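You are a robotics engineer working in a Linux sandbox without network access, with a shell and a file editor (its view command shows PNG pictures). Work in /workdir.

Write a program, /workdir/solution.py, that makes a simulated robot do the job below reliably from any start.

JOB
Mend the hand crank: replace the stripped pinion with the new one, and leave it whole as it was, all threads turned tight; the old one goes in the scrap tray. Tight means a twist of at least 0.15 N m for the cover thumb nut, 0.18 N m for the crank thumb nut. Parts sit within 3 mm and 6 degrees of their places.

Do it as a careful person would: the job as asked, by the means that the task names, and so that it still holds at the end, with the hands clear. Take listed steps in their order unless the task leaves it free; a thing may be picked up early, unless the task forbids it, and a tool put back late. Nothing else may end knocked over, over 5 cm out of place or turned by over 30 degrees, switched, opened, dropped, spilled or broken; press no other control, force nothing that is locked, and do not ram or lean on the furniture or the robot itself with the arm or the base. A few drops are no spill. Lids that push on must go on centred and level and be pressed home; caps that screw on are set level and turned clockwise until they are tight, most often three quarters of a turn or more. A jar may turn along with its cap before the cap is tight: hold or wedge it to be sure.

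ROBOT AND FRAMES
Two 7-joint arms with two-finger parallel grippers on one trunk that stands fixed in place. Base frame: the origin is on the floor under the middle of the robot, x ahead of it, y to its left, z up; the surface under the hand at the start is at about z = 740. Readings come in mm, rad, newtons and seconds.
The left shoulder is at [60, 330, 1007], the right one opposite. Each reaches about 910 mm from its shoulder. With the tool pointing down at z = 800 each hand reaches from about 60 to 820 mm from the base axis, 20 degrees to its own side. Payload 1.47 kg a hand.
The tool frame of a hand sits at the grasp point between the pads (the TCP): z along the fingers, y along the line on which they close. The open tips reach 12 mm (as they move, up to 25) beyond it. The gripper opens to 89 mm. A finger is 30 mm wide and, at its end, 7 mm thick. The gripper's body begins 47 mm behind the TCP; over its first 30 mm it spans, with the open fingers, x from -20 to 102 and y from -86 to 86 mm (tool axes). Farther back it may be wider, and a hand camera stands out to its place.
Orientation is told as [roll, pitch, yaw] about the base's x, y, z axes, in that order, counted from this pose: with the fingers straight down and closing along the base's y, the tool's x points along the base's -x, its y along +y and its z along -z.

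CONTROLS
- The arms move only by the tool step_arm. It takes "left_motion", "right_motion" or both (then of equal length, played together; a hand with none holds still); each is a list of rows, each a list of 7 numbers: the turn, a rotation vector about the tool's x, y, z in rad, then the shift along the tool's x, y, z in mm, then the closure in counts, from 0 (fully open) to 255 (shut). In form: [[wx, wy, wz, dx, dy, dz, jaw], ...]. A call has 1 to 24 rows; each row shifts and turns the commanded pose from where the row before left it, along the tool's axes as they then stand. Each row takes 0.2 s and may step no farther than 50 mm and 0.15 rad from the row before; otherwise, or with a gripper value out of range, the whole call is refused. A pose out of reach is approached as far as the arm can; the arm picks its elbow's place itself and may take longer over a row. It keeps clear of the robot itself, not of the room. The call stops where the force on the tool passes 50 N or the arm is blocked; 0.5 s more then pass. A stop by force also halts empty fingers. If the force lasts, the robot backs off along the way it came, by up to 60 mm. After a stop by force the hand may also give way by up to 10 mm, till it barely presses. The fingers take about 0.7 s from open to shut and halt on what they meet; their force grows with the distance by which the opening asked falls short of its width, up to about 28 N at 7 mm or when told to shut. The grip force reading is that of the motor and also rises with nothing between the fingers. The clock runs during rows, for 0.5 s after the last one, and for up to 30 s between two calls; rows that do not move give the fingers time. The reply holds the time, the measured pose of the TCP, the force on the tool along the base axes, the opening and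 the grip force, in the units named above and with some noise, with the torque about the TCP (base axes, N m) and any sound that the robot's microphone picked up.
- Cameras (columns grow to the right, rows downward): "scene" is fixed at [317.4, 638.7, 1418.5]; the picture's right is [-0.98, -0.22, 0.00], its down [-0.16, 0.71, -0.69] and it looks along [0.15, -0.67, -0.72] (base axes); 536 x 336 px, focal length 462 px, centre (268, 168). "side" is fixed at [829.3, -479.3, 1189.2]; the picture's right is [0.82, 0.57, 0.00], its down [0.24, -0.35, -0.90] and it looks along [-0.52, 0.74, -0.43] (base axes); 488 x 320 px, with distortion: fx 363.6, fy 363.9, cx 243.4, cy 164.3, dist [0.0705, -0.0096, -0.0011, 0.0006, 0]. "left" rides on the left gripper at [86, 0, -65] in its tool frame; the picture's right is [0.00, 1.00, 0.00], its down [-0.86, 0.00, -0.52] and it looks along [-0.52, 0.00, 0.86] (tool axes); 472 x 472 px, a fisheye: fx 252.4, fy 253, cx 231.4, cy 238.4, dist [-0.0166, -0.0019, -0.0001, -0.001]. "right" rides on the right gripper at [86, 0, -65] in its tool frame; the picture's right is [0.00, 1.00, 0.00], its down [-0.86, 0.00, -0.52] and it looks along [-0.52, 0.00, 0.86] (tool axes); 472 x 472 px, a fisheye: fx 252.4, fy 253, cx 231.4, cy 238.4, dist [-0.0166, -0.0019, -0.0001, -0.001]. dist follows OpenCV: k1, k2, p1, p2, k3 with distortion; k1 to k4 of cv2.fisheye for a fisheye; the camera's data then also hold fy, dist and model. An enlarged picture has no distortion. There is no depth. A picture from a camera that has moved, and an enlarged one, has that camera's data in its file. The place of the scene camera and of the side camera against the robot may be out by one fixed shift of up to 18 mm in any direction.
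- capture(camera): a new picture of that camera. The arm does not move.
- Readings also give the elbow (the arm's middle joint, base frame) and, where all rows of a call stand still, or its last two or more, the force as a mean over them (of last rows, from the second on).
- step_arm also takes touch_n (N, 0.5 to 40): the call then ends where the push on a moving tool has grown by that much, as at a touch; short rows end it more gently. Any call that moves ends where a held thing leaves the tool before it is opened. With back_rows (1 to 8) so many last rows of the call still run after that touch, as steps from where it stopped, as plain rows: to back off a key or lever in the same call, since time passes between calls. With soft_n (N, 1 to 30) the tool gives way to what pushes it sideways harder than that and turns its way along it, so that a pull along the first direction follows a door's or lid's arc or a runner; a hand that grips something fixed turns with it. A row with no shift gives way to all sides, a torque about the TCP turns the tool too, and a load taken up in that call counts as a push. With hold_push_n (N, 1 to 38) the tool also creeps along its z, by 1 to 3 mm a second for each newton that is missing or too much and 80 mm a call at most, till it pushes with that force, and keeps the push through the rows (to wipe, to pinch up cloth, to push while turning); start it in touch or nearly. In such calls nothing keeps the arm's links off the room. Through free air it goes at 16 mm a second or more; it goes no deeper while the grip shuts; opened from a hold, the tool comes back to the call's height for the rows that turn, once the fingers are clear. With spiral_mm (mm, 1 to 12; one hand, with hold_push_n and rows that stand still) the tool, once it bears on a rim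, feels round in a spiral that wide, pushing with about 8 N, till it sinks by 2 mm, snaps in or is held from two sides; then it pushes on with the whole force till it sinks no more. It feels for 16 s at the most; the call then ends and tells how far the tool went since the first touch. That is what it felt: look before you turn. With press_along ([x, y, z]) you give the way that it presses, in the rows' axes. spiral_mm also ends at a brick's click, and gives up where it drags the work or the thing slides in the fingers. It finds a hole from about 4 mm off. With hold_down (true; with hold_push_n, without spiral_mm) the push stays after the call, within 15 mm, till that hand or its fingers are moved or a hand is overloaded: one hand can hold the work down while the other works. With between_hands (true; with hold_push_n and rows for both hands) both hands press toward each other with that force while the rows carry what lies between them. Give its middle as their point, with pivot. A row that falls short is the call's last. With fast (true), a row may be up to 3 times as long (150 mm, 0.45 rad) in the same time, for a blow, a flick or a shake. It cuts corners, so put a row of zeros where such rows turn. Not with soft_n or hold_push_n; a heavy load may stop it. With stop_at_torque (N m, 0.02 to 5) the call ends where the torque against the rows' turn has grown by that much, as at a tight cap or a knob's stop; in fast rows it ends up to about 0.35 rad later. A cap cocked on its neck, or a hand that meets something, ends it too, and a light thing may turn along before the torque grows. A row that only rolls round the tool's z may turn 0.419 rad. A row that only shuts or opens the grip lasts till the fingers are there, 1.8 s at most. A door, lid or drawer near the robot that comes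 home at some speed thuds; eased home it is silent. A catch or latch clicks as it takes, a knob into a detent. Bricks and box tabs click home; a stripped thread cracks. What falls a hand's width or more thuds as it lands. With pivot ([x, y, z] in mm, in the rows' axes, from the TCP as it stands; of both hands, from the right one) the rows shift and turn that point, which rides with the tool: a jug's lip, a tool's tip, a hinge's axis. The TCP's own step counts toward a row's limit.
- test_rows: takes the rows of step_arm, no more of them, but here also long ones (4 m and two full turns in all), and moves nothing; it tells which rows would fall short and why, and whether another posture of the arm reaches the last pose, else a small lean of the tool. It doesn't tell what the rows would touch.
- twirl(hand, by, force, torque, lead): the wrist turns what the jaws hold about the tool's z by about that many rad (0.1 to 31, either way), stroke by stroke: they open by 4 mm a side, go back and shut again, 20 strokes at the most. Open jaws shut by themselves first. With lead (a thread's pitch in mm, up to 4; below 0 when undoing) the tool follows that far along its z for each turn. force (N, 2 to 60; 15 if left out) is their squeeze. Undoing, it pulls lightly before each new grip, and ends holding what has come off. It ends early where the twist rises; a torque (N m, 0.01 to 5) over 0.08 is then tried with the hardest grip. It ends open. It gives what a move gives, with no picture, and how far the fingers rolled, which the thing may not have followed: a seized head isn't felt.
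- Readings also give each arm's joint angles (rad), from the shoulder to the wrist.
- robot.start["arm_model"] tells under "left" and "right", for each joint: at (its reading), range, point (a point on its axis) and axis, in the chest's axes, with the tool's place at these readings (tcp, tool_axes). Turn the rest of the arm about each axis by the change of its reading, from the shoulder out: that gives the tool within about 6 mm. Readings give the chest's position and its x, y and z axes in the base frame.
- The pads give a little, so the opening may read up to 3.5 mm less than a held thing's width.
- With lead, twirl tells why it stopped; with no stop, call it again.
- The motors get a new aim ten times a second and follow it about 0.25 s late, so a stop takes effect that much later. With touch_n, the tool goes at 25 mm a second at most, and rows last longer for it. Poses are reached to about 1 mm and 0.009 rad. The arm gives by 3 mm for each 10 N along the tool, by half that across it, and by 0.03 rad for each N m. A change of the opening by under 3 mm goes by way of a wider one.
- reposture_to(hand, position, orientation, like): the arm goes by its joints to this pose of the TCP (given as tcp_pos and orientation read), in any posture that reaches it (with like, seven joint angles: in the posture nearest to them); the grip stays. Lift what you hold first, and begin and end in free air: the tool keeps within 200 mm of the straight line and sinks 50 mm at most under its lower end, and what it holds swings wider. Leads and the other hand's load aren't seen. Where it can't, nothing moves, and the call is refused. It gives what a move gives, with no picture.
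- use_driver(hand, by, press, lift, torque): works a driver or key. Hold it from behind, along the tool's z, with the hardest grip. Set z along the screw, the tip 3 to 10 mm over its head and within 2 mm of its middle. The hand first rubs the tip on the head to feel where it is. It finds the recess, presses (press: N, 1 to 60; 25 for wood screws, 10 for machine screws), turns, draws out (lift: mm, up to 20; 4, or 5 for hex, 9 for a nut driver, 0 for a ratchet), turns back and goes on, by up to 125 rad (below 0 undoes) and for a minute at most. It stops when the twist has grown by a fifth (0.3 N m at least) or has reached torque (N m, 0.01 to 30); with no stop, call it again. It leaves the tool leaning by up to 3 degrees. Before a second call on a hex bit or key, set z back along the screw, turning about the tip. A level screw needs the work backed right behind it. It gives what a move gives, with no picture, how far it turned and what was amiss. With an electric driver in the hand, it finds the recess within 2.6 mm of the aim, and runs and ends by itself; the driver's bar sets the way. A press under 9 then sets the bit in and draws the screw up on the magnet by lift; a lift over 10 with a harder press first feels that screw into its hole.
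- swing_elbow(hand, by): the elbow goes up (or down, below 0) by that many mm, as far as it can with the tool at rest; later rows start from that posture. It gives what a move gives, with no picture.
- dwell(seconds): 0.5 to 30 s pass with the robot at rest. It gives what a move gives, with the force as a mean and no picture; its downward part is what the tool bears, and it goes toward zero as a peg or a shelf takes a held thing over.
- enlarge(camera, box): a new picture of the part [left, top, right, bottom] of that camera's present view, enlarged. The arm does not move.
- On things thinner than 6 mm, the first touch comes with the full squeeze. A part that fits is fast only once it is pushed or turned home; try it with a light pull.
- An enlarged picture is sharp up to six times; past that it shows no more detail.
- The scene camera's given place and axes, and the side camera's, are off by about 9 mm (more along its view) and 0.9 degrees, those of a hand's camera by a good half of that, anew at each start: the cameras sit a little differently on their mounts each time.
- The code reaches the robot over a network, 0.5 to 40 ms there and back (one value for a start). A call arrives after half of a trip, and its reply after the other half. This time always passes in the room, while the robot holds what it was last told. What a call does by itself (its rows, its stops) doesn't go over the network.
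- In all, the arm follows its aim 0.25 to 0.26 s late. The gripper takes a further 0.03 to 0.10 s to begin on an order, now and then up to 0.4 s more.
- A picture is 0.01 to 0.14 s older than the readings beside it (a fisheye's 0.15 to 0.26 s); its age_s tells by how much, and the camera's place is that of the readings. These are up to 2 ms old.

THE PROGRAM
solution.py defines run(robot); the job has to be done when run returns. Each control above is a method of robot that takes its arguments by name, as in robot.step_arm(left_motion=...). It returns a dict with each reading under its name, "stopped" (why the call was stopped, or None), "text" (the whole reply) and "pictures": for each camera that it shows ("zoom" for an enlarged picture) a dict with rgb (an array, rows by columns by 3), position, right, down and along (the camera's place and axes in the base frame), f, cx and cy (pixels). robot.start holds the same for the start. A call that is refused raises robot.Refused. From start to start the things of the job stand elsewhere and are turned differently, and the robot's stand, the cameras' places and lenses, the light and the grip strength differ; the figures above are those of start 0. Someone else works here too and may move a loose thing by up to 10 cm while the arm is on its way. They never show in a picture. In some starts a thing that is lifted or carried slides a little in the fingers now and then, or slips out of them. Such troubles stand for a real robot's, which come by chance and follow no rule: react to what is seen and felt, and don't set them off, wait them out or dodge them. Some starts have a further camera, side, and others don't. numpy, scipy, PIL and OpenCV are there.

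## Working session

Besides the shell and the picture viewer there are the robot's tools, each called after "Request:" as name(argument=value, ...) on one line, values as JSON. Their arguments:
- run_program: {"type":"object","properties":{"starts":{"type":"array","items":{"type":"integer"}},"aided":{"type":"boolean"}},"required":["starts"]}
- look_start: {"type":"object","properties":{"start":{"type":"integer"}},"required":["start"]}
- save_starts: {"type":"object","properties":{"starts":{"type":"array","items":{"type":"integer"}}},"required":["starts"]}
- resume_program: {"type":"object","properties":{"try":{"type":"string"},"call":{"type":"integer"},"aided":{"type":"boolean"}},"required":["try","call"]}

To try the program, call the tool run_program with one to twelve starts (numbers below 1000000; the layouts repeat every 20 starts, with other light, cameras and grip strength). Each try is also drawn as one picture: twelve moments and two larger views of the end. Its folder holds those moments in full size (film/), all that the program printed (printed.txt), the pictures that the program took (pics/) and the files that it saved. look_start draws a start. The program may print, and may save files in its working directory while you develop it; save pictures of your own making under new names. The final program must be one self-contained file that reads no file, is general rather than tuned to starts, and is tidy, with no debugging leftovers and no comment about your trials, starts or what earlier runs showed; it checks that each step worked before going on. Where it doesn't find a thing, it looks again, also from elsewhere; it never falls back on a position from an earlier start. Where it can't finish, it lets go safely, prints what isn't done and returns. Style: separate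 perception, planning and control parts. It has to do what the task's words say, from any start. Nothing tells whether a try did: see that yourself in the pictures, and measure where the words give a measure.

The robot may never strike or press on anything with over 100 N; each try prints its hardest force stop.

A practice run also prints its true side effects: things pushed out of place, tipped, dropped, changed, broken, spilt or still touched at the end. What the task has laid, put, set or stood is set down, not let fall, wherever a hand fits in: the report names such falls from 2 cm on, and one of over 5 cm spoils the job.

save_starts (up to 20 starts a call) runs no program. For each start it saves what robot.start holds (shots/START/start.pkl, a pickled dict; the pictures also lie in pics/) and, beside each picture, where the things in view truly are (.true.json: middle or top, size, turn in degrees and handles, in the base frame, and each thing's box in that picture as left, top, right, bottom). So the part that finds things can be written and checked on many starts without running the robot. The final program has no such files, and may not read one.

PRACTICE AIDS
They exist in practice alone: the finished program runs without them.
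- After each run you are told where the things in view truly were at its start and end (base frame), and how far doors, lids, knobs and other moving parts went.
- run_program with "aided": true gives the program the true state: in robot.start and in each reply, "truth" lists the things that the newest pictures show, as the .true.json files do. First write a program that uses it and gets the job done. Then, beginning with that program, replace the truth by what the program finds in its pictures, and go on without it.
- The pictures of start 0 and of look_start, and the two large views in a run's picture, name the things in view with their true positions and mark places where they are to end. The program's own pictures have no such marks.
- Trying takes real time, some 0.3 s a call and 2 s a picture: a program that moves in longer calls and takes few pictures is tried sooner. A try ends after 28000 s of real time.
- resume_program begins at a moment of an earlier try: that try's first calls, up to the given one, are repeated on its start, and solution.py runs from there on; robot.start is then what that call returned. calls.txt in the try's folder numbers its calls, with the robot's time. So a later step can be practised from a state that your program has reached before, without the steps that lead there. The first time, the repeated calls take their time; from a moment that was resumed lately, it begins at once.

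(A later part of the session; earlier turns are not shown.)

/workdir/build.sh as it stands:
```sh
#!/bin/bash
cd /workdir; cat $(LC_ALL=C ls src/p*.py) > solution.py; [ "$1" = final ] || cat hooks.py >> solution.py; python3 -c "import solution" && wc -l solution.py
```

```bash
cd /workdir && sed -n 311,620p src/p6_work.py; cat hooks.py
```

```text
        missed = hand.feel(raised(goal, 6), step=8.0) and hand.feel(raised(goal, -3 if known else -12), 3.0, 1.2)
        if known and (missed or hand.pose[2, 3] > goal[2, 3] + 4):
            self.retreat()
            return False
        left = hand.pose @ self.hold
        self.let_go(left)
        pose = self.sight(shape, upright(at_height(left[:3, 3], place[2]), yaw_of(left)) @ shape.stance)
        self.retreat()
        if pose is None or tilt_of(pose) > 0.2:
            raise Lost(f"the {part.name} is not seen to stand")
        part.loose = upright(at_height(pose[:3, 3], place[2]), yaw_of(pose))
        return True

    def park(self):
        """Put the held part down on the mat."""
        bench, shape = self.bench, self.part.shape
        for _ in range(4):
            place, yaw = bench.parking(shape, self.hold, self.hand.opening, self.hand.aim)
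            if self.set_down(place, yaw):
                return
            bench.clutter = np.vstack([bench.clutter, place + [0, 0, 20]])
        raise Failure(f"the {self.part.name} can't be put down")

    def take_off(self, part):
        """Take a part off the crank, if it is still there, and put it aside."""
        if not part.seated:
            return
        if part.shape.lead:
            self.unscrew(part)
        else:
            self.take(part, yaw_of(self.bench.body))
        self.park()

    def scrap(self, part):
        """Put a part in the scrap tray."""
        bench = self.bench
        self.find_tray()
        for _ in range(5):
            if not part.held:
                self.take(part, self.yaw)
            self.set_down(*bench.scrapping(part.shape, self.hold, self.yaw))
            self.find_tray()
            if not part.held and bench.in_tray(part.loose[:3, 3]):
                return
        raise Failure(f"the {part.name} can't be put in the tray")

    # ------------------------------------------------------------ putting on

    def press_on(self, goal):
        """Push the held part down to a pose, giving way sideways to its post. Tells whether it got there."""
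        hand = self.hand
        for _ in range(3):
            before = hand.pose[2, 3]
            hand.feel(raised(hand.aim, goal[2, 3] - 3 - hand.aim[2, 3]), 6.0, 1.0)
            if hand.pose[2, 3] < goal[2, 3] + 1.5:
                return True
            if hand.pose[2, 3] > before - 0.3:
                break
            hand.sync()
            hand.feel(raised(hand.aim, 0.5))
        return False

    def slide_on(self, yaw, depth):
        """Slide the held part so far on to its post, with the hand as near to that yaw as the part allows.

        Tells whether it went on; it is not tried with a part that has slid in the fingers.
        """
        bench, hand, part = self.bench, self.hand, self.part
        for spread in (0.0, 1.2, 2.2):
            self.travel(raised(bench.placing(part, self.hold, yaw), part.shape.entry + 20))
            if not (self.check_hold() and holds_well(part.shape, self.hold)):
                return False
            if not self.measure_seat():
                self.measure_crank(yaw)
                self.travel(raised(bench.placing(part, self.hold, yaw), part.shape.entry + 20))
            mouth = raised(bench.placing(part, self.hold, yaw), part.shape.entry)
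            for angle in np.arange(5 if spread else 3) * 0.8 * np.pi:
                start = frame(spread * heading(angle)) @ mouth
                steps = ((8, 8.0), (4, 2.0), (2, 2.0)) if angle == 0 else ((2, 2.0),)
                if all(hand.feel(raised(start, rise), step=step) for rise, step in steps) \
                        and self.press_on(raised(start, -depth)):
                    return True
                hand.feel(raised(hand.aim, max(mouth[2, 3] + 3 - hand.aim[2, 3], 1)), force=15)
        return False

    def bring(self, part, yaw, depth):
        """Take a loose part and slide it on to its post; if that fails, put it down and take it anew."""
        for _ in range(4):
            self.measure_crank(yaw)
            self.take(part, yaw)
            if self.slide_on(yaw, depth):
                return
            self.park()
        raise Failure(f"the {part.name} doesn't go on")

    def fit(self, part):
        """Put a loose part on its seat, and see it sit."""
        self.bring(part, yaw_of(self.bench.body), part.shape.entry)
        left = self.hand.pose @ self.hold
        self.let_go(None)
        pose = self.sight(part.shape, left)
        self.retreat()
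        if pose is not None and not sits(part, self.bench.body, pose):
            part.loose = pose
            raise Lost(f"the {part.name} doesn't sit")

    def run_down(self, part, pose, low, high):
        """Turn a nut down its thread till it meets its seat. Gives its pose there, or where it binds."""
        shape, seat, stops = part.shape, self.bench.pose_of(part)[2, 3], 0
        for _ in range(int(90 / (high - low))):
            self.turn_back(shape, high)
            pose = self.grip_nut(part, pose)
            near = pose[2, 3] < seat + 1.5
            stopped = self.hand.roll(low - high, shape.lead, step=0.14 if near else 0.415, stop_at_torque=0.14)
            stops = stops + 1 if stopped else 0
            if stops > (0 if near else 2):
                break
        return pose

    def tighten(self, part, pose, low, high):
        """Turn a nut on in small steps till the wrist feels well over the torque asked. Tells whether it did."""
        hand, shape = self.hand, part.shape
        for _ in range(5):
            self.turn_back(shape, high)
            pose = self.grip_nut(part, pose)
            if not sits(part, self.bench.body, pose):
                return False
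            felt = [0.0] * 6
            for _ in range(int(min(high - low, 3.0) / 0.1)):
                hand.roll(-0.1)
                felt.append(hand.read("wrist_torque")[2])
                if np.mean(felt[-2:]) > shape.torque + 0.06 or np.mean(felt[-6:]) > shape.torque + 0.02:
                    return True
        return False

    def screw_on(self, part):
        """Set a loose nut on its thread and turn it tight; if it binds, take it off and begin again."""
        hand, shape = self.hand, part.shape
        for _ in range(3):
            low, high = self.bench.free_turn(part)
            self.bring(part, high, 3.5)
            pose = hand.pose @ self.hold
            with suppress(Lost):
                hand.roll(low - high, shape.lead, pose[:3, 3], stop_at_torque=0.15)
            self.let_go(None)
            pose = self.run_down(part, pose, low, high)
            tight = self.tighten(part, pose, low, high)
            hand.set_opening(shape.width + 8)
            self.retreat()
            if tight:
                return
            part.loose = pose
            self.unscrew(part)
            self.park()
        raise Failure(f"the {part.name} doesn't turn tight")

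    # ------------------------------------------------------------ setting right

    def stand_back(self):
        """Draw the hand up and away from where a part was lost."""
        hand = self.hand
        if self.part:
            pose = hand.pose @ self.hold
            self.let_go(upright(at_height(pose[:3, 3], self.bench.floor), yaw_of(pose)))
        self.retreat(40)
        self.rise(160)
        hand.set_opening(OPENINGS[-1])
        self.keep_posture()

    def rescue(self, part, tried):
        """Take a part however it lies, by a grasp unlike those tried, and put it down as upright as may be."""
        hand = self.hand
        self.keep_posture()
        for grasp, width, opening in self.bench.rescues(part):
            if any(np.allclose(grasp, other, atol=[0.25, 0.25, 0.25, 10]) for other in tried):
                continue
            tried.append(grasp)
            hand.set_opening(opening)
            if self.pass_over(backed_off(grasp, 40)):
                break
        else:
            raise Failure(f"the hand can't get at the {part.name}")
        if hand.feel(backed_off(grasp, 40), step=8.0) and hand.feel(backed_off(grasp, 8), step=8.0):
            hand.feel(grasp, 3.0, 1.5)
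            if np.linalg.norm(hand.pose[:3, 3] - grasp[:3, 3]) < 4 and hand.grip(width):
                pose = frame(hand.pose[:3, 1] * (hand.pose[:3, 1] @ (hand.pose - grasp)[:3, 3])) @ part.loose
                if self.lift(part, pose, part.shape.entry + 3, 12):
                    self.park()
                    return
        hand.set_opening(opening)
        raise Lost(f"the {part.name} was not caught")

    def recover(self, part):
        """Find a part that is not where it should be, and get it to stand on the mat where the hand can work."""
        bench, tried = self.bench, []
        for _ in range(10):
            with suppress(Lost):
                self.stand_back()
                self.locate(part)
                pose, stands = part.loose, tilt_of(part.loose) < 0.25
                if not part.shape.lead and lies_on_seat(part, bench.body, pose):
                    part.loose = None
                    return
                if stands and pose[2, 3] < bench.floor + 3.5 and not bench.in_tray(pose[:3, 3]):
                    part.loose = upright(at_height(pose[:3, 3], bench.floor), yaw_of(pose))
                    if bench.grasp(part, self.yaw) is not None:
                        return
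                if stands and part.shape.lead and distance(pose[:3, 3], (bench.body @ part.seat)[:3, 3]) < 3:
                    part.loose = levelled(pose)
                    self.unscrew(part)
                    return self.park()
                return self.rescue(part, tried)
        raise Failure(f"the {part.name} can't be set upright")

    def give_up(self):
        """Put down what the hand holds and take it clear of everything."""
        with suppress(Failure):
            if self.part:
                self.park()
        if self.part:
            with suppress(Failure):
                self.hand.feel(raised(self.hand.aim, -200), step=8.0)
        self.hand.set_opening(self.hand.opening + 10)
        self.retreat()
        self.rise(200)


class Job:
    """The steps of the repair, in their order."""

    def __init__(self, robot):
        self.bench = Bench()
        self.fitter, self.idle_hand = Fitter(Hand(robot, "left"), self.bench), Hand(robot, "right")

    def steps(self):
        bench, fitter = self.bench, self.fitter
        off = bench.crank_nut, bench.crank_arm, *bench.cover_nuts, bench.cover
        return [("finding the things", self.look_round),
                *((f"taking off the {part.name}", partial(self.persist, fitter.take_off, part)) for part in off),
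                ("scrapping the stripped pinion", partial(self.persist, fitter.scrap, bench.old_pinion)),
                *((f"putting on the {part.name}",
                   partial(self.persist, fitter.screw_on if part.shape.lead else fitter.fit, part))
                  for part in (bench.new_pinion, *off[::-1])),
                ("checking the crank", self.inspect)]

    def persist(self, action, part):
        """Do something with a part; whenever the part gets lost, recover it and begin again."""
        for _ in range(7):
            self.fitter.keep_posture()
            with suppress(Lost):
                return action(part)
            self.fitter.recover(part)
        raise Failure(f"the {part.name} keeps getting away")

    def look_round(self):
        bench, scout, hand = self.bench, self.fitter, self.idle_hand
        rest = at_height(SHOULDERS["right"] + 330 * heading(-0.7), max(hand.pose[2, 3], 1060))
        hand.move(upright(rest, yaw_of(hand.pose) - 0.7 - azimuth(hand.pose[:3, 3], "right")))
        scout.hand.reposture(scout.HOME)
        views = []
        for _ in range(2):
            views += scout.survey()
            chart = scout.chart(views)
            bench.colour, (bench.low, bench.high) = chart.colour, chart.mat()
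        scout.find_crank(views)
        scout.calibrate()
        scout.touch_off()
        for view in views:
            view.mount = scout.eye.mount
        chart = scout.chart(views)
        bench.low, bench.high = chart.mat()
        trays = scout.chart(views[-2:], TRAY.top).trays(bench.low, bench.high)
        crank = cKDTree(apply(bench.body, BODY.skin)[:, :2])
        small = [blob for blob in chart.things(bench.low + 6, bench.high - 6)
                 if blob.area < 1500 and crank.query(blob.pose[:2, 3])[0] > 15]
        if not trays or not small:
            raise Failure("the scrap tray or the new pinion is not to be seen")
        bench.tray = raised(trays[0].pose, -TRAY.top)
        small.sort(key=lambda blob: abs(blob.size - 25).sum())
        bench.new_pinion.loose = upright(at_height(small[0].pose[:3, 3], bench.floor))
        for blob in scout.strays(views[-2:]):
            bench.clutter = np.vstack([bench.clutter, blob.points[::3] + [0, 0, 16]])

    def inspect(self):
        self.fitter.measure_crank(yaw_of(self.bench.body))
        self.fitter.rise(200)


def run(robot):
    job = Job(robot)
    steps = job.steps()
    for done, (name, step) in enumerate(steps):
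        try:
            step()
        except (Failure, robot.Refused) as failure:
            job.fitter.give_up()
            print(f"Stopped: {failure}. Not done: {'; '.join(name for name, _ in steps[done:])}.")
            return

# ---- development hooks
import pickle as _pk, time as _tm, os as _os, json as _js, traceback as _tb, sys as _sys
CFG=_js.load(open('/workdir/cfg.json'))
np.set_printoptions(precision=2,suppress=True,linewidth=200)
_S=dict(calls=0,t=0,depth=0,views=0,truth={},stack=[])
def log(*a):
    with open('log.txt','a') as f:f.write('%6.1f #%d '%(_S['t'],_S['calls'])+' '*_S['depth']+' '.join(str(x) for x in a)+'\n')
def P(p):
    if p is None:return 'None'
    e=np.degrees(Rotation.from_matrix(p[:3,:3]).as_euler('xyz'))
    return '(%.1f %.1f %.1f | %.1f %.1f %.1f)'%(*p[:3,3],*e)
def _fmt(x):
    if isinstance(x,np.ndarray) and x.shape==(4,4):return P(x)
    if isinstance(x,Part):return x.name
    if isinstance(x,Shape):return [k for k,v in globals().items() if v is x][0]
    if isinstance(x,(float,np.floating)):return '%.2f'%x
    if isinstance(x,(tuple,list)):return '['+' '.join(_fmt(y) for y in x[:5])+']'
    if isinstance(x,View):return 'v%d'%x.id
    if isinstance(x,(Edges,Mover,Job,Hand,Bench,Chart,Solid)) or callable(x):return ''
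    if isinstance(x,np.ndarray) and x.size>6:return ''
    return str(x)[:100]
class _Proxy:
    def __init__(s,r):s._r=r;s.start=r.start;s.Refused=r.Refused
    def __getattr__(s,name):
        f=getattr(s._r,name)
        def g(**k):
            _S['calls']+=1
            try:r=f(**k)
            except s.Refused as e:log('REFUSED',name,str(e)[:300]);raise
            _S['t']=r.get('time_s',_S['t'])
            for t in r.get('truth') or []:_S['truth'][t['name']]=t
            _S['last_truth']=r.get('truth') or _S.get('last_truth')
            if name not in('capture','enlarge','dwell','test_rows'):
                h=k.get('hand') or ('left' if 'left_motion' in k else 'right');m=k.get(h+'_motion')
                o=' '.join('%s=%s'%(a[:5],b) for a,b in k.items() if 'motion' not in a and a not in('hand','like','position','orientation') and b)
                snd=[l for l in r['text'].split('\n') if (':' not in l[:24] or l.startswith(('sound','heard','micro'))) and 'joints allow' not in l and 'stopped' not in l]
                log('.',name if not m else 'r%d'%len(m),o,r[h+'_tcp_pos'],np.round(r[h+'_orientation'],2),'F',r[h+'_ft_force'],'T',r[h+'_wrist_torque'][2],'w',r[h+'_grip_width'],'j',np.round(np.array(r[h+'_joint angles'])[[0,1,2,6]],1),('STOP '+r['stopped']) if r['stopped'] else '',' '.join(snd)[:300])
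            return r
        return g
def _trace(owner,name,before=True):
    f=owner[name] if isinstance(owner,dict) else getattr(owner,name)
    def g(*a,**k):
        args=' '.join(x for x in map(_fmt,a) if x)
        if before:log('>',name,args)
        _S['depth']+=1;_S['stack'].append(name+(':'+a[1].name if len(a)>1 and isinstance(a[1],Part) else ''))
        try:r=f(*a,**k)
        except Failure as e:
            if not hasattr(e,'told'):log('!!',name,type(e).__name__,e,'in','/'.join(x.split(':')[0] for x in _S['stack']));e.told=1
            raise
        finally:_S['depth']-=1;_S['stack'].pop()
        if r is not None and not(name=='refine' and _S['stack'] and _S['stack'][-1].startswith('fit_')):log('<',name,'' if before else args[:70],'=',_fmt(r))
        return r
    if isinstance(owner,dict):owner[name]=g
    else:setattr(owner,name,g)
for _c in(Mover,Scout,Fitter):
  for _n,_f in list(vars(_c).items()):
    if callable(_f) and not _n.startswith('_') and _n not in('see','chart','retreat','travel','pass_over','rise','keep_posture','strays','sight','look_into'):_trace(_c,_n,_n not in('check_hold','grip_nut','turn_back','let_go','measure_seat'))
_ft0=find_tumbled
def find_tumbled(views,colour,shape,h,others):
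    nm=_S['stack'][-1].split(':')[1];ts=[t for v in views[::-1] for t in v.truth or [] if t['name']==nm]
    with open('tumbled.pkl','ab') as f:_pk.dump(dict(ids=[v.id for v in views],part=nm,place=h.place,reach=h.reach,rise=h.rise,likely=h.likely,others=[([k for k,v in globals().items() if k.isupper() and(v is s or getattr(v,'solid',0) is s and isinstance(v,Shape))][0],p) for s,p in others]),f)
    r=_ft0(views,colour,shape,h,others);e=''
    if ts and r[0] is not None:
        m=apply(r[0],shape.solid.middle);t=min(ts,key=lambda t:np.linalg.norm(m-t['centre']));e='err %.0f tilt %.0f/%s z%.0f'%(np.linalg.norm(m-t['centre']),np.degrees(tilt_of(r[0])),t.get('tilt'),t['centre'][2]-h.place[2])
    log('< find_tumbled v%d'%views[0].id,_fmt(shape),h.place[:2].round(0),'H%.0f'%h.rise,'m=%.2f'%r[1],e,'=',_fmt(r[0]));return r
for _n in('refine','fit_gripped','fit_lying','calibrate'):_trace(globals(),_n,False)
for _n in('parking','free_turn','scrapping'):_trace(Bench,_n,False)
_view0=Eye._view
def _view(s,pic):
    v=_view0(s,pic);_S['views']+=1;v.id=_S['views'];v.truth=_S.get('last_truth');w=_S['job'].fitter;b=w.bench
    d=dict(pic);d['rgb']=cv2.imencode('.jpg',np.asarray(pic['rgb']),[1,97,cv2.IMWRITE_JPEG_SAMPLING_FACTOR,cv2.IMWRITE_JPEG_SAMPLING_FACTOR_444])[1]
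    with open('views.pkl','ab') as f:_pk.dump(dict(id=v.id,picture=d,mount=s.mount,hand=v.hand,opening=v.opening,stack=list(_S['stack']),step=_S.get('step'),body=b.body,tray=b.tray,floor=b.floor,hold=w.hold,part=w.part and w.part.name,loose=[p.loose for p in b.parts],held=[p.held for p in b.parts],truth=_S.get('last_truth'),colour=b.colour,low=b.low,high=b.high,clutter=b.clutter),f)
    return v
Eye._view=_view
def _state(job):
    b=job.bench;w=job.fitter
    return dict(bench={k:v for k,v in vars(b).items() if not isinstance(v,(Part,list))},parts=[{k:v for k,v in vars(p).items() if k!='shape'} for p in b.parts],
        hand={k:v for k,v in vars(w.hand).items() if k not in('robot','reply')},reply={k:v for k,v in w.hand.reply.items() if k!='pictures'},eye={k:v for k,v in vars(w.eye).items() if k not in('robot','hand')},calls=_S['calls'],views=_S['views'])
_steps0=Job.steps
def _steps(job):
    _S['job']=job;out=[]
    for i,(n,f) in enumerate(_steps0(job)):
        def g(i=i,n=n,f=f):
            _S['step']=i;log('=====',i,n,'cpu %.0f'%_tm.process_time());_pk.dump(_state(job),open('ck%d.pkl'%i,'wb'));f()
        out.append((n,g))
    if CFG.get('exp'):
        def e():
            _S['step']=99;exec(open('/workdir/'+CFG['exp']).read(),dict(globals(),job=job))
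        return out[_S.get('first',0):CFG.get('last',0)]+[('exp',e)]
    return out[_S.get('first',0):CFG.get('last',99)]
Job.steps=_steps
_init0=Job.__init__
def _init(job,robot):
    ck=None
    if 'left' not in robot.start.get('pictures',{}) or robot.start.get('time_s',1)>0:
        for d,i in CFG.get('resume',[]):
            c=_pk.load(open('/workdir/runs/%s/ck%d.pkl'%(d,i),'rb'))
            if _os.getcwd().endswith('_'+d.split('_')[1]):ck=c;_S['first']=i
        robot.start=dict(ck['reply'],pictures={'left':ck['eye']['lens']})
    _init0(job,robot)
    if ck:
        w=job.fitter;vars(job.bench).update(ck['bench']);_S['calls']=ck['calls'];_S['views']=ck['views']
        for p,d in zip(job.bench.parts,ck['parts']):vars(p).update(d)
        vars(w.hand).update(ck['hand']);vars(w.eye).update(ck['eye'])
Job.__init__=_init
if CFG.get('chaos'):
    _rng=np.random.default_rng(int(_os.getcwd().split('start')[-1])+CFG.get('seed',0)) if 'start' in _os.getcwd() else None
    _po0=Mover.pass_over;_follow0=Hand.follow;_done=set()
    def _po(w,goal):
        if w.part and _S['step'] not in _done and _S['t']<CFG.get('until',1e9):
            _done.add(_S['step'])
            if _rng.random()<CFG['chaos']:_S['drop']=1
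        return _po0(w,goal)
    def _follow(h,way):
        if _S.get('drop') and h.load_width and distance(way[0][:3,3],way[-1][:3,3])>30:
            _S['drop']=0;w=_S['job'].fitter;k=_rng.integers(0,len(way)-1);poses=[h.aim,*way[1:]][:k+4]
            steps=[np.linalg.inv(a)@b for a,b in zip(poses,poses[1:])]
            rows=[[*(np.r_[Rotation.from_matrix(s[:3,:3]).as_rotvec(),s[:3,3]]*h.TO_TOOL).round(7).tolist(),255. if i<k else closure(h.opening+10)] for i,s in enumerate(steps)]
            log('CHAOS drop',w.part.name,'row %d/%d'%(k,len(way)-1),P(poses[k]@w.hold));h.load_width=None;h.jaw=rows[-1][-1]
            for f in range(0,len(rows),24):h.call('step_arm',left_motion=rows[f:f+24])
            h.sync();raise Lost('chaos')
        return _follow0(h,way)
    Mover.pass_over=_po;Hand.follow=_follow
_run0=run
def run(robot):
    try:_run0(_Proxy(robot))
    except Exception:log('CRASH',_tb.format_exc());print(_tb.format_exc()[-600:])
    log('END cpu %.0f'%_tm.process_time())
```

```bash
cd /workdir && echo '{}' > cfg.json && ./build.sh final && cp solution.py v/final_a.py
```

```text
1894 solution.py
```

Request:
run_program(starts=[100,101,102,103,104,105,106,107,108,109])

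```text
start 100: the program ran to its end; ended at 998 s after 741 calls; force stops 0; side effects: none; picture: runs/028_start100/film.png
truly, at the start (base frame, mm): hand crank body middle [464.0, 231.0, 796.0], turned -64.0 degrees; new pinion middle [500.0, 78.0, 760.0], turned 137.0 degrees; gear cover middle [469.0, 221.0, 793.0], turned -64.0 degrees; crank arm middle [453.0, 254.0, 843.0], turned -64.0 degrees; cover thumb nut middle [447.0, 172.0, 806.0], turned -64.0 degrees; cover thumb nut middle [521.0, 208.0, 806.0], turned -64.0 degrees; crank thumb nut middle [464.0, 232.0, 835.0], turned -64.0 degrees; scrap top [500.0, -89.0, 756.0], turned 104.0 degrees; scrap tray middle [500.0, -89.0, 763.0], turned 104.0 degrees; hand crank board middle [425.0, 90.0, 755.0], turned -90.0 degrees; hand crank leaflet middle [725.0, 82.0, 873.0], turned -96.0 degrees
truly, at the end (base frame, mm): hand crank body middle [463.0, 230.0, 796.0], turned -64.0 degrees; large gear middle [462.0, 231.0, 795.0], turned -65.0 degrees; new pinion middle [483.0, 188.0, 786.0], turned 135.0 degrees; gear cover middle [468.0, 220.0, 793.0], turned -64.0 degrees; crank arm middle [452.0, 254.0, 843.0], turned -66.0 degrees; cover thumb nut middle [445.0, 172.0, 806.0], turned 133.0 degrees; cover thumb nut middle [519.0, 207.0, 806.0], turned 134.0 degrees; crank thumb nut middle [462.0, 231.0, 835.0], turned -166.0 degrees; stripped pinion middle [500.0, -89.0, 764.0], turned 14.0 degrees; scrap top [500.0, -89.0, 756.0], turned 104.0 degrees; hand crank board middle [425.0, 90.0, 755.0], turned -90.0 degrees; folded blue shorts middle [370.0, -622.0, 763.0], turned -90.0 degrees; folded blue shorts middle [356.0, -631.0, 747.0], turned -91.0 degrees; hand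 crank leaflet middle [725.0, 82.0, 873.0], turned -96.0 degrees; scrap tray middle [500.0, -89.0, 763.0], turned 104.0 degrees; blue shorts middle [596.0, -445.0, 771.0]

start 101: the program ran to its end; ended at 1057 s after 782 calls; force stops 0; side effects: none; picture: runs/028_start101/film.png
truly, at the start (base frame, mm): hand crank body middle [344.0, 102.0, 796.0], turned -74.0 degrees; new pinion middle [527.0, 5.0, 760.0], turned -40.0 degrees; gear cover middle [348.0, 91.0, 793.0], turned -74.0 degrees; crank arm middle [337.0, 127.0, 843.0], turned -74.0 degrees; cover thumb nut middle [317.0, 47.0, 806.0], turned -74.0 degrees; cover thumb nut middle [396.0, 70.0, 806.0], turned -74.0 degrees; crank thumb nut middle [344.0, 103.0, 835.0], turned -74.0 degrees; scrap top [370.0, -106.0, 756.0], turned -86.0 degrees; scrap tray middle [370.0, -106.0, 763.0], turned -86.0 degrees; hand crank board middle [425.0, 90.0, 755.0], turned -90.0 degrees; hand crank leaflet middle [727.0, 93.0, 873.0], turned -98.0 degrees
truly, at the end (base frame, mm): hand crank body middle [342.0, 102.0, 796.0], turned -74.0 degrees; large gear middle [342.0, 103.0, 795.0], turned -74.0 degrees; new pinion middle [355.0, 57.0, 786.0], turned -35.0 degrees; gear cover middle [346.0, 91.0, 793.0], turned -74.0 degrees; crank arm middle [336.0, 127.0, 843.0], turned -75.0 degrees; cover thumb nut middle [315.0, 48.0, 806.0], turned 126.0 degrees; cover thumb nut middle [394.0, 70.0, 806.0], turned 130.0 degrees; crank thumb nut middle [342.0, 103.0, 835.0], turned 129.0 degrees; stripped pinion middle [370.0, -106.0, 764.0], turned 4.0 degrees; scrap top [369.0, -106.0, 756.0], turned -86.0 degrees; hand crank board middle [424.0, 90.0, 755.0], turned -90.0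 degrees; folded blue shorts middle [370.0, -622.0, 763.0], turned -90.0 degrees; scrap tray middle [369.0, -106.0, 763.0], turned -86.0 degrees; folded blue shorts middle [356.0, -630.0, 747.0], turned -91.0 degrees; hand crank leaflet middle [727.0, 93.0, 873.0], turned -98.0 degrees; blue shorts middle [596.0, -445.0, 771.0]

start 102: the program ran to its end; ended at 996 s after 761 calls; force stops 0; side effects: none; picture: runs/028_start102/film.png
truly, at the start (base frame, mm): hand crank body middle [497.0, 214.0, 796.0], turned -114.0 degrees; new pinion middle [385.0, 64.0, 760.0], turned 17.0 degrees; gear cover middle [492.0, 204.0, 793.0], turned -114.0 degrees; crank arm middle [508.0, 238.0, 843.0], turned -114.0 degrees; cover thumb nut middle [441.0, 190.0, 806.0], turned -114.0 degrees; cover thumb nut middle [516.0, 156.0, 806.0], turned -114.0 degrees; crank thumb nut middle [498.0, 215.0, 835.0], turned -114.0 degrees; scrap top [482.0, -96.0, 756.0], turned 99.0 degrees; scrap tray middle [482.0, -96.0, 763.0], turned 99.0 degrees; hand crank board middle [425.0, 90.0, 755.0], turned -90.0 degrees; hand crank leaflet middle [734.0, 101.0, 873.0], turned -92.0 degrees; red t-shirt middle [615.0, 626.0, 776.0]; cream mending basket middle [610.0, 624.0, 770.0], turned -90.0 degrees
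truly, at the end (base frame, mm): hand crank body middle [498.0, 213.0, 796.0], turned -115.0 degrees; large gear middle [498.0, 214.0, 795.0], turned -115.0 degrees; new pinion middle [479.0, 170.0, 786.0], turned 25.0 degrees; gear cover middle [493.0, 202.0, 793.0], turned -115.0 degrees; crank arm middle [509.0, 236.0, 843.0], turned -117.0 degrees; cover thumb nut middle [442.0, 190.0, 806.0], turned 84.0 degrees; cover thumb nut middle [516.0, 155.0, 806.0], turned 42.0 degrees; crank thumb nut middle [498.0, 214.0, 835.0], turned 85.0 degrees; stripped pinion middle [483.0, -97.0, 764.0], turned -172.0 degrees; scrap top [482.0, -96.0, 756.0], turned 99.0 degrees; hand crank board middle [425.0, 90.0, 755.0], turned -90.0 degrees; hand crank leaflet middle [734.0, 101.0, 873.0], turned -92.0 degrees; folded blue shorts middle [370.0, -622.0, 763.0], turned -90.0 degrees; folded blue shorts middle [356.0, -630.0, 747.0], turned -91.0 degrees; scrap tray middle [482.0, -96.0, 763.0], turned 99.0 degrees; blue shorts middle [596.0, -445.0, 771.0]

start 103: the program ran to its end; ended at 1027 s after 754 calls; force stops 0; side effects: none; picture: runs/028_start103/film.png
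truly, at the start (base frame, mm): hand crank body middle [490.0, 309.0, 796.0], turned -115.0 degrees; new pinion middle [419.0, 3.0, 760.0], turned -56.0 degrees; gear cover middle [485.0, 299.0, 793.0], turned -115.0 degrees; crank arm middle [501.0, 333.0, 843.0], turned -115.0 degrees; cover thumb nut middle [434.0, 286.0, 806.0], turned -115.0 degrees; cover thumb nut middle [508.0, 251.0, 806.0], turned -115.0 degrees; crank thumb nut middle [490.0, 310.0, 835.0], turned -115.0 degrees; scrap top [314.0, -38.0, 756.0], turned -165.0 degrees; scrap tray middle [314.0, -38.0, 763.0], turned -165.0 degrees; hand crank board middle [425.0, 190.0, 755.0], turned -90.0 degrees; hand crank leaflet middle [721.0, 217.0, 873.0], turned -87.0 degrees
truly, at the end (base frame, mm): hand crank body middle [491.0, 309.0, 796.0], turned -115.0 degrees; large gear middle [491.0, 310.0, 795.0], turned -115.0 degrees; new pinion middle [471.0, 266.0, 786.0], turned -55.0 degrees; gear cover middle [487.0, 299.0, 793.0], turned -115.0 degrees; crank arm middle [503.0, 332.0, 843.0], turned -117.0 degrees; cover thumb nut middle [435.0, 285.0, 806.0], turned 80.0 degrees; cover thumb nut middle [509.0, 251.0, 806.0], turned 82.0 degrees; crank thumb nut middle [491.0, 310.0, 835.0], turned 83.0 degrees; stripped pinion middle [313.0, -38.0, 764.0], turned -76.0 degrees; scrap top [314.0, -38.0, 756.0], turned -165.0 degrees; hand crank board middle [425.0, 190.0, 755.0], turned -90.0 degrees; hand crank leaflet middle [721.0, 217.0, 873.0], turned -87.0 degrees; folded blue shorts middle [370.0, -522.0, 763.0], turned -90.0 degrees; folded blue shorts middle [356.0, -531.0, 747.0], turned -91.0 degrees; red t-shirt middle [615.0, 725.0, 776.0]; cream mending basket middle [610.0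, 724.0, 770.0], turned -90.0 degrees

start 104: the program ran to its end; ended at 609 s after 511 calls; force stops 0; side effects: none; picture: runs/028_start104/film.png
truly, at the start (base frame, mm): hand crank body middle [642.0, 98.0, 796.0], turned -76.0 degrees; new pinion middle [657.0, -46.0, 760.0], turned 118.0 degrees; gear cover middle [645.0, 87.0, 793.0], turned -76.0 degrees; crank arm middle [636.0, 123.0, 843.0], turned -76.0 degrees; cover thumb nut middle [613.0, 44.0, 806.0], turned -76.0 degrees; cover thumb nut middle [693.0, 64.0, 806.0], turned -76.0 degrees; crank thumb nut middle [642.0, 99.0, 835.0], turned -76.0 degrees; scrap top [469.0, -93.0, 756.0], turned 180.0 degrees; scrap tray middle [469.0, -93.0, 763.0], turned 180.0 degrees; hand crank board middle [575.0, 140.0, 755.0], turned -90.0 degrees
truly, at the end (base frame, mm): hand crank body middle [648.0, 93.0, 796.0], turned -77.0 degrees; large gear middle [648.0, 94.0, 795.0], turned -77.0 degrees; new pinion middle [659.0, -47.0, 760.0], turned 118.0 degrees; gear cover middle [651.0, 82.0, 793.0], turned -77.0 degrees; crank arm middle [509.0, 183.0, 782.0], turned -76.0 degrees; cover thumb nut middle [619.0, 40.0, 806.0], turned -77.0 degrees; cover thumb nut middle [699.0, 58.0, 812.0], turned 125.0 degrees; crank thumb nut middle [541.0, 70.0, 759.0], turned 147.0 degrees; scrap top [471.0, -94.0, 756.0], turned 180.0 degrees; hand crank leaflet middle [859.0, 126.0, 873.0], turned -94.0 degrees; hand crank board middle [577.0, 139.0, 755.0], turned -90.0 degrees; scrap tray middle [471.0, -94.0, 763.0], turned 180.0 degrees; folded blue shorts middle [520.0, -572.0, 763.0], turned -90.0 degrees; folded blue shorts middle [506.0, -580.0, 747.0], turned -91.0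 degrees
Stopped: the cover thumb nut doesn't come off. Not done: taking off the cover thumb nut; taking off the cover thumb nut; taking off the gear cover; scrapping the stripped pinion; putting on the new pinion; putting on the gear cover; putting on the cover thumb nut; putting on the cover thumb nut; putting on the crank arm; putting on the crank thumb nut; checking the crank.

start 105: the program ran to its end; ended at 997 s after 743 calls; force stops 0; side effects: none; picture: runs/028_start105/film.png
truly, at the start (base frame, mm): hand crank body middle [541.0, 148.0, 796.0], turned -122.0 degrees; new pinion middle [421.0, -69.0, 760.0], turned 14.0 degrees; gear cover middle [535.0, 139.0, 793.0], turned -122.0 degrees; crank arm middle [554.0, 171.0, 843.0], turned -122.0 degrees; cover thumb nut middle [482.0, 132.0, 806.0], turned -122.0 degrees; cover thumb nut middle [551.0, 89.0, 806.0], turned -122.0 degrees; crank thumb nut middle [541.0, 149.0, 835.0], turned -122.0 degrees; scrap top [365.0, 70.0, 756.0], turned 148.0 degrees; hand crank board middle [475.0, 140.0, 755.0], turned -90.0 degrees; scrap tray middle [365.0, 70.0, 763.0], turned 148.0 degrees; hand crank leaflet middle [767.0, 193.0, 873.0], turned -93.0 degrees; blue shorts middle [646.0, -395.0, 771.0]
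truly, at the end (base frame, mm): hand crank body middle [539.0, 147.0, 796.0], turned -123.0 degrees; large gear middle [539.0, 148.0, 795.0], turned -123.0 degrees; new pinion middle [514.0, 107.0, 786.0], turned 17.0 degrees; gear cover middle [533.0, 138.0, 793.0], turned -123.0 degrees; crank arm middle [553.0, 169.0, 843.0], turned -123.0 degrees; cover thumb nut middle [480.0, 132.0, 806.0], turned 82.0 degrees; cover thumb nut middle [549.0, 87.0, 806.0], turned 78.0 degrees; crank thumb nut middle [539.0, 148.0, 835.0], turned 77.0 degrees; stripped pinion middle [363.0, 70.0, 764.0], turned -122.0 degrees; scrap top [364.0, 70.0, 756.0], turned 148.0 degrees; hand crank board middle [474.0, 140.0, 755.0], turned -90.0 degrees; hand crank leaflet middle [767.0, 193.0, 873.0], turned -93.0 degrees; scrap tray middle [364.0, 70.0, 763.0], turned 148.0 degrees; folded blue shorts middle [420.0, -572.0, 763.0], turned -90.0 degrees; folded blue shorts middle [406.0, -581.0, 747.0], turned -91.0 degrees

start 106: the program ran to its end; ended at 1013 s after 772 calls; force stops 0; side effects: none; picture: runs/028_start106/film.png
truly, at the start (base frame, mm): hand crank body middle [531.0, 192.0, 796.0], turned -122.0 degrees; new pinion middle [367.0, -40.0, 760.0], turned 161.0 degrees; gear cover middle [525.0, 182.0, 793.0], turned -122.0 degrees; crank arm middle [544.0, 214.0, 843.0], turned -122.0 degrees; cover thumb nut middle [472.0, 176.0, 806.0], turned -122.0 degrees; cover thumb nut middle [541.0, 132.0, 806.0], turned -122.0 degrees; crank thumb nut middle [531.0, 193.0, 835.0], turned -122.0 degrees; scrap top [497.0, -83.0, 756.0], turned 138.0 degrees; scrap tray middle [497.0, -83.0, 763.0], turned 138.0 degrees; hand crank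 board middle [475.0, 140.0, 755.0], turned -90.0 degrees; blue shorts middle [646.0, -395.0, 771.0]; hand crank leaflet middle [781.0, 135.0, 873.0], turned -94.0 degrees; grey mending basket middle [660.0, -394.0, 770.0], turned -90.0 degrees
truly, at the end (base frame, mm): hand crank body middle [531.0, 192.0, 796.0], turned -122.0 degrees; large gear middle [531.0, 193.0, 795.0], turned -123.0 degrees; new pinion middle [505.0, 152.0, 786.0], turned 157.0 degrees; gear cover middle [525.0, 182.0, 793.0], turned -122.0 degrees; crank arm middle [545.0, 214.0, 843.0], turned -124.0 degrees; cover thumb nut middle [472.0, 176.0, 806.0], turned 83.0 degrees; cover thumb nut middle [541.0, 133.0, 806.0], turned 34.0 degrees; crank thumb nut middle [531.0, 193.0, 835.0], turned 81.0 degrees; stripped pinion middle [498.0, -82.0, 764.0], turned -133.0 degrees; scrap top [497.0, -83.0, 756.0], turned 138.0 degrees; hand crank board middle [475.0, 140.0, 755.0], turned -90.0 degrees; hand crank leaflet middle [781.0, 135.0, 873.0], turned -94.0 degrees; folded blue shorts middle [420.0, -572.0, 763.0], turned -90.0 degrees; folded blue shorts middle [406.0, -580.0, 747.0], turned -91.0 degrees; scrap tray middle [497.0, -83.0, 763.0], turned 138.0 degrees

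start 107: the program ran to its end; ended at 1039 s after 764 calls; force stops 0; side effects: none; picture: runs/028_start107/film.png
truly, at the start (base frame, mm): hand crank body middle [631.0, 141.0, 796.0], turned -96.0 degrees; new pinion middle [696.0, 261.0, 760.0], turned -60.0 degrees; gear cover middle [630.0, 130.0, 793.0], turned -96.0 degrees; crank arm middle [633.0, 167.0, 843.0], turned -96.0 degrees; cover thumb nut middle [585.0, 100.0, 806.0], turned -96.0 degrees; cover thumb nut middle [667.0, 92.0, 806.0], turned -96.0 degrees; crank thumb nut middle [631.0, 142.0, 835.0], turned -96.0 degrees; scrap top [505.0, -50.0, 756.0], turned -90.0 degrees; scrap tray middle [505.0, -50.0, 763.0], turned -90.0 degrees; hand crank board middle [575.0, 240.0, 755.0], turned -90.0 degrees
truly, at the end (base frame, mm): hand crank body middle [629.0, 140.0, 796.0], turned -96.0 degrees; large gear middle [629.0, 141.0, 795.0], turned -96.0 degrees; new pinion middle [624.0, 93.0, 786.0], turned 4.0 degrees; gear cover middle [628.0, 129.0, 793.0], turned -96.0 degrees; crank arm middle [632.0, 166.0, 843.0], turned -98.0 degrees; cover thumb nut middle [583.0, 100.0, 806.0], turned 88.0 degrees; cover thumb nut middle [665.0, 91.0, 806.0], turned 166.0 degrees; crank thumb nut middle [629.0, 141.0, 835.0], turned 171.0 degrees; stripped pinion middle [505.0, -50.0, 764.0], turned 180.0 degrees; scrap top [504.0, -50.0, 756.0], turned -90.0 degrees; hand crank board middle [574.0, 240.0, 755.0], turned -90.0 degrees; hand crank leaflet middle [878.0, 228.0, 873.0], turned -79.0 degrees; scrap tray middle [504.0, -50.0, 763.0], turned -90.0 degrees; folded blue shorts middle [520.0, -472.0, 763.0], turned -90.0 degrees; folded blue shorts middle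 [506.0, -481.0, 747.0], turned -91.0 degrees

start 108: the program ran to its end; ended at 1018 s after 779 calls; force stops 0; side effects: none; picture: runs/028_start108/film.png
truly, at the start (base frame, mm): hand crank body middle [450.0, 217.0, 796.0], turned -87.0 degrees; new pinion middle [463.0, -4.0, 760.0], turned 178.0 degrees; gear cover middle [451.0, 206.0, 793.0], turned -87.0 degrees; crank arm middle [449.0, 243.0, 843.0], turned -87.0 degrees; cover thumb nut middle [412.0, 170.0, 806.0], turned -87.0 degrees; cover thumb nut middle [494.0, 174.0, 806.0], turned -87.0 degrees; crank thumb nut middle [450.0, 218.0, 835.0], turned -87.0 degrees; scrap top [392.0, -100.0, 756.0], turned -90.0 degrees; scrap tray middle [392.0, -100.0, 763.0], turned -90.0 degrees; hand crank board middle [462.0, 190.0, 755.0], turned -90.0 degrees; hand crank leaflet middle [731.0, 201.0, 873.0], turned -90.0 degrees; blue shorts middle [646.0, -345.0, 771.0]; grey mending basket middle [660.0, -344.0, 770.0], turned -90.0 degrees
truly, at the end (base frame, mm): hand crank body middle [450.0, 218.0, 796.0], turned -88.0 degrees; large gear middle [450.0, 219.0, 795.0], turned -88.0 degrees; new pinion middle [452.0, 171.0, 786.0], turned 172.0 degrees; gear cover middle [450.0, 207.0, 793.0], turned -88.0 degrees; crank arm middle [449.0, 244.0, 843.0], turned -88.0 degrees; cover thumb nut middle [411.0, 171.0, 806.0], turned 70.0 degrees; cover thumb nut middle [493.0, 175.0, 806.0], turned 73.0 degrees; crank thumb nut middle [450.0, 219.0, 835.0], turned 120.0 degrees; stripped pinion middle [392.0, -100.0, 764.0], turned 0.0 degrees; scrap top [392.0, -100.0, 756.0], turned -90.0 degrees; hand crank board middle [462.0, 190.0, 755.0], turned -90.0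 degrees; hand crank leaflet middle [731.0, 201.0, 873.0], turned -90.0 degrees; folded blue shorts middle [420.0, -522.0, 763.0], turned -90.0 degrees; folded blue shorts middle [406.0, -530.0, 747.0], turned -91.0 degrees; scrap tray middle [392.0, -100.0, 763.0], turned -90.0 degrees

start 109: the program ran to its end; ended at 1028 s after 757 calls; force stops 0; side effects: none; picture: runs/028_start109/film.png
truly, at the start (base frame, mm): hand crank body middle [490.0, 313.0, 796.0], turned -121.0 degrees; new pinion middle [622.0, 276.0, 760.0], turned 21.0 degrees; gear cover middle [484.0, 303.0, 793.0], turned -121.0 degrees; crank arm middle [504.0, 335.0, 843.0], turned -121.0 degrees; cover thumb nut middle [432.0, 295.0, 806.0], turned -121.0 degrees; cover thumb nut middle [502.0, 253.0, 806.0], turned -121.0 degrees; crank thumb nut middle [491.0, 314.0, 835.0], turned -121.0 degrees; scrap top [608.0, 28.0, 756.0], turned 113.0 degrees; scrap tray middle [608.0, 28.0, 763.0], turned 113.0 degrees; hand crank board middle [525.0, 190.0, 755.0], turned -90.0 degrees; hand crank leaflet middle [810.0, 201.0, 873.0], turned -91.0 degrees
truly, at the end (base frame, mm): hand crank body middle [491.0, 313.0, 796.0], turned -121.0 degrees; large gear middle [491.0, 314.0, 795.0], turned -122.0 degrees; new pinion middle [467.0, 273.0, 786.0], turned 19.0 degrees; gear cover middle [486.0, 303.0, 793.0], turned -121.0 degrees; crank arm middle [504.0, 335.0, 843.0], turned -122.0 degrees; cover thumb nut middle [432.0, 296.0, 806.0], turned 42.0 degrees; cover thumb nut middle [503.0, 253.0, 806.0], turned 77.0 degrees; crank thumb nut middle [491.0, 314.0, 835.0], turned 78.0 degrees; stripped pinion middle [608.0, 29.0, 764.0], turned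 -157.0 degrees; scrap top [608.0, 28.0, 756.0], turned 113.0 degrees; hand crank board middle [525.0, 190.0, 755.0], turned -90.0 degrees; folded blue shorts middle [470.0, -522.0, 763.0], turned -90.0 degrees; folded blue shorts middle [456.0, -531.0, 747.0], turned -91.0 degrees; hand crank leaflet middle [810.0, 201.0, 873.0], turned -91.0 degrees; scrap tray middle [608.0, 28.0, 763.0], turned 113.0 degrees
```

```bash
cd /workdir && ls runs/028_start104 runs/028_start104/pics | head -30; sed -n 195,260p runs/028_start104/calls.txt | cut -c1-260
```

```text
runs/028_start104:
calls.txt
film
film.png
pics
printed.txt
solution.py

runs/028_start104/pics:
000_left.json
000_left.png
000_right.json
000_right.png
000_scene.json
000_scene.png
000_side.json
000_side.png
006_left.json
006_left.png
010_left.json
010_left.png
013_left.json
013_left.png
017_left.json
017_left.png
022_zoom.json
022_zoom.png
027_zoom.json
027_zoom.png
031_zoom.json
195 254.8 s step_arm
196 255.7 s step_arm
197 257.4 s step_arm
198 258.3 s step_arm
199 260.0 s step_arm
200 261.0 s dwell
201 261.0 s enlarge
202 261.8 s step_arm
203 263.1 s step_arm
204 264.8 s step_arm
205 265.6 s step_arm
206 267.4 s step_arm
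207 268.4 s dwell
208 268.4 s enlarge
209 269.1 s step_arm
210 270.0 s step_arm
211 271.8 s step_arm
212 272.6 s step_arm
213 274.4 s step_arm
214 275.4 s dwell
215 275.4 s enlarge
216 276.1 s step_arm
217 277.0 s step_arm
218 279.5 s step_arm
219 281.1 s step_arm
220 282.9 s step_arm
221 283.9 s dwell
222 283.9 s enlarge
223 284.6 s step_arm
224 285.5 s step_arm
225 287.2 s step_arm
226 288.7 s step_arm
227 289.4 s step_arm
228 290.3 s step_arm
229 292.0 s step_arm
230 293.0 s dwell
231 293.1 s enlarge
232 293.8 s step_arm
233 294.7 s step_arm
234 296.4 s step_arm
235 297.7 s step_arm
236 298.4 s step_arm
237 299.3 s step_arm
238 301.1 s step_arm
239 302.1 s dwell
240 302.2 s enlarge
241 302.9 s step_arm
242 303.8 s step_arm
243 305.5 s step_arm
244 306.9 s step_arm
245 307.6 s step_arm
246 309.3 s step_arm
247 311.1 s step_arm
248 312.1 s dwell
249 312.1 s enlarge
250 312.8 s step_arm
251 313.7 s step_arm
252 315.4 s step_arm
253 316.9 s step_arm
254 317.6 s step_arm
255 319.0 s step_arm
256 320.7 s step_arm
257 321.7 s dwell
258 321.7 s enlarge
259 322.4 s step_arm
260 323.4 s step_arm
```

View /workdir/runs/028_start104/film.png

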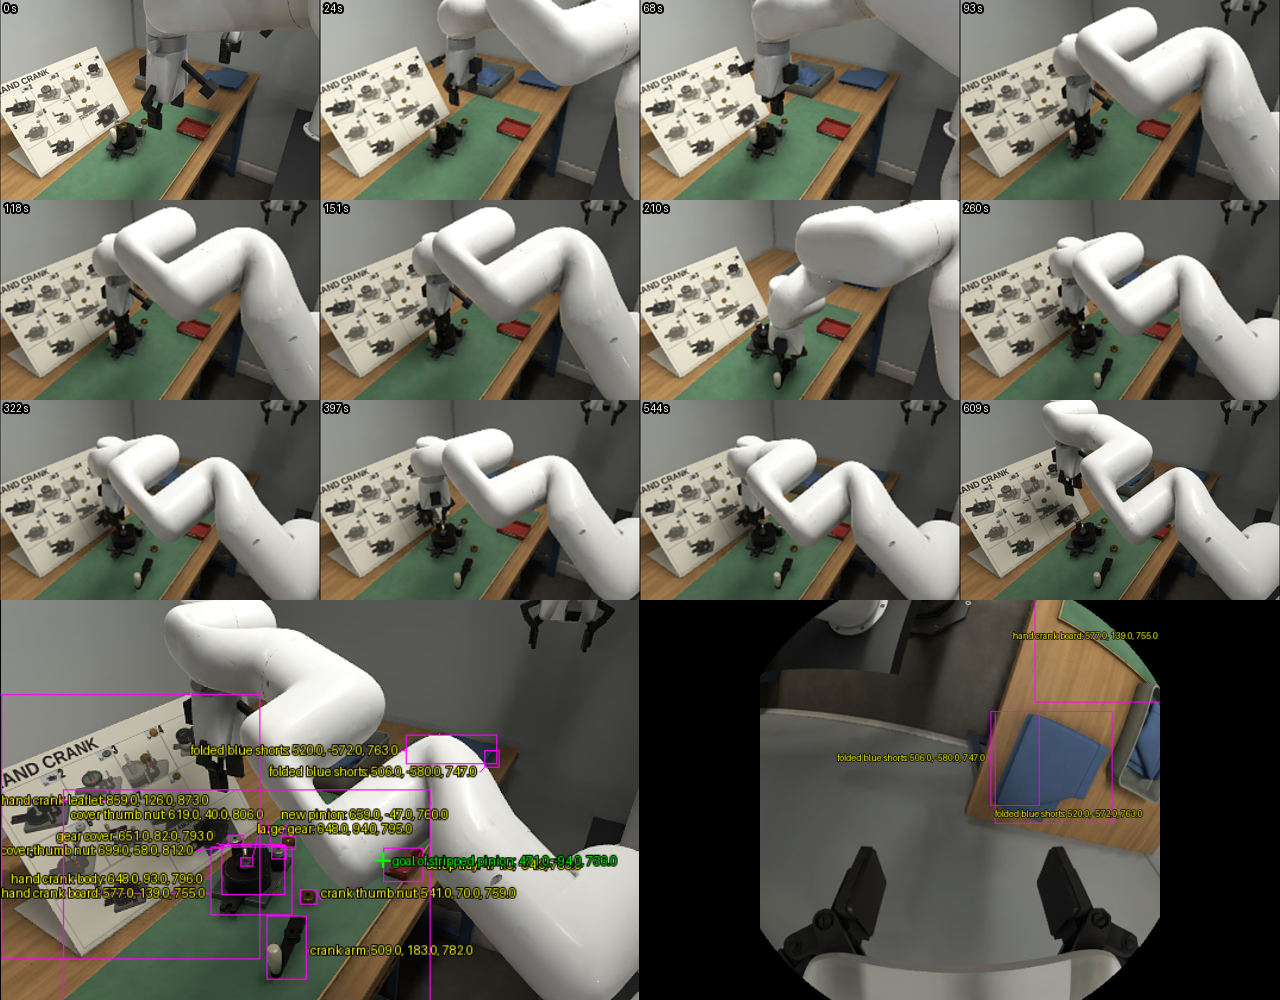

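```bash
cd /workdir && rm -rf runs/028_*/pics && echo '{"last":5}' > cfg.json && ./build.sh && cat ev.sh rg.sh lg.sh
```

```text
2023 solution.py
#!/bin/bash
# events of a run
for d in runs/$1*; do [ -f $d/log.txt ] || continue; echo "== $d $(tail -1 $d/log.txt | cut -c1-40) $(head -c 70 $d/printed.txt)"; grep -h '!!\|CHAOS\|REFUSED\|CRASH\|find_tumbled\|> rescue\|= False\|> straighten' $d/log.txt | grep -v "< lift\|Lost chaos\|check_hold\|straighten\|not seen to stand" | sed 's/  */ /g; s/< find_tumbled/ft/; s/ thumb//; s/^ *[0-9.]* //; s/ = (.*//; s/\.[0-9] / /g; s/\. / /g; s/> rescue.*/rescue/; s/ | .*//' | awk '/ft v/{if($0~/m=(0\.[0-3]|-)/){n++;next}} {if(n)printf "(%d misses) ",n;n=0;printf "%s%s",($0~/CHAOS|!!/?"\n":"; "),$0} END{print ""}' | sed 's/ft \(v[0-9]*\) [A-Z_]* \[[^]]*\]/\1/g; s/CHAOS drop //' | cut -c1-${2:-400}; done
#!/bin/bash
# rg.sh run firstcall lastcall [width]
awk -v a=$2 -v b=$3 '{n=substr($2,2)+0; if(n>=a&&n<=b)print}' runs/$1/log.txt | sed 's/  */ /g; s/the force on the tool changed by as much.*/touch/; s/stopped in //; s/(left hand)//; s/\[ /[/g' | cut -c1-${4:-170}
#!/bin/bash
# lg.sh run step [width]
sed -n "/===== $2 /,/===== $(($2+1)) /p" runs/$1/log.txt | sed 's/  */ /g; s/the force on the tool changed by as much.*/touch/; s/stopped in //; s/(left hand)//' | cut -c1-${3:-190}
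```

Request:
run_program(starts=[104], aided=true)

```text
start 104: the program ran to its end; ended at 568 s after 425 calls; force stops 0; side effects: none; picture: runs/029_start104/film.png
truly, at the start (base frame, mm): hand crank body middle [642.0, 98.0, 796.0], turned -76.0 degrees; new pinion middle [657.0, -46.0, 760.0], turned 118.0 degrees; gear cover middle [645.0, 87.0, 793.0], turned -76.0 degrees; crank arm middle [636.0, 123.0, 843.0], turned -76.0 degrees; cover thumb nut middle [613.0, 44.0, 806.0], turned -76.0 degrees; cover thumb nut middle [693.0, 64.0, 806.0], turned -76.0 degrees; crank thumb nut middle [642.0, 99.0, 835.0], turned -76.0 degrees; scrap top [469.0, -93.0, 756.0], turned 180.0 degrees; scrap tray middle [469.0, -93.0, 763.0], turned 180.0 degrees; hand crank board middle [575.0, 140.0, 755.0], turned -90.0 degrees
truly, at the end (base frame, mm): hand crank body middle [642.0, 97.0, 796.0], turned -76.0 degrees; large gear middle [642.0, 98.0, 795.0], turned -76.0 degrees; new pinion middle [657.0, -46.0, 760.0], turned 118.0 degrees; gear cover middle [645.0, 86.0, 793.0], turned -76.0 degrees; crank arm middle [501.0, 206.0, 782.0], turned -76.0 degrees; cover thumb nut middle [476.0, 56.0, 759.0], turned 147.0 degrees; cover thumb nut middle [522.0, 8.0, 759.0], turned 32.0 degrees; crank thumb nut middle [539.0, 72.0, 759.0], turned 148.0 degrees; scrap top [469.0, -93.0, 756.0], turned 180.0 degrees; hand crank board middle [575.0, 140.0, 755.0], turned -90.0 degrees; scrap tray middle [469.0, -93.0, 763.0], turned 180.0 degrees; folded blue shorts middle [520.0, -572.0, 763.0], turned -90.0 degrees; folded blue shorts middle [506.0, -580.0, 747.0], turned -91.0 degrees; hand crank leaflet middle [859.0, 126.0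, 873.0], turned -94.0 degrees
```

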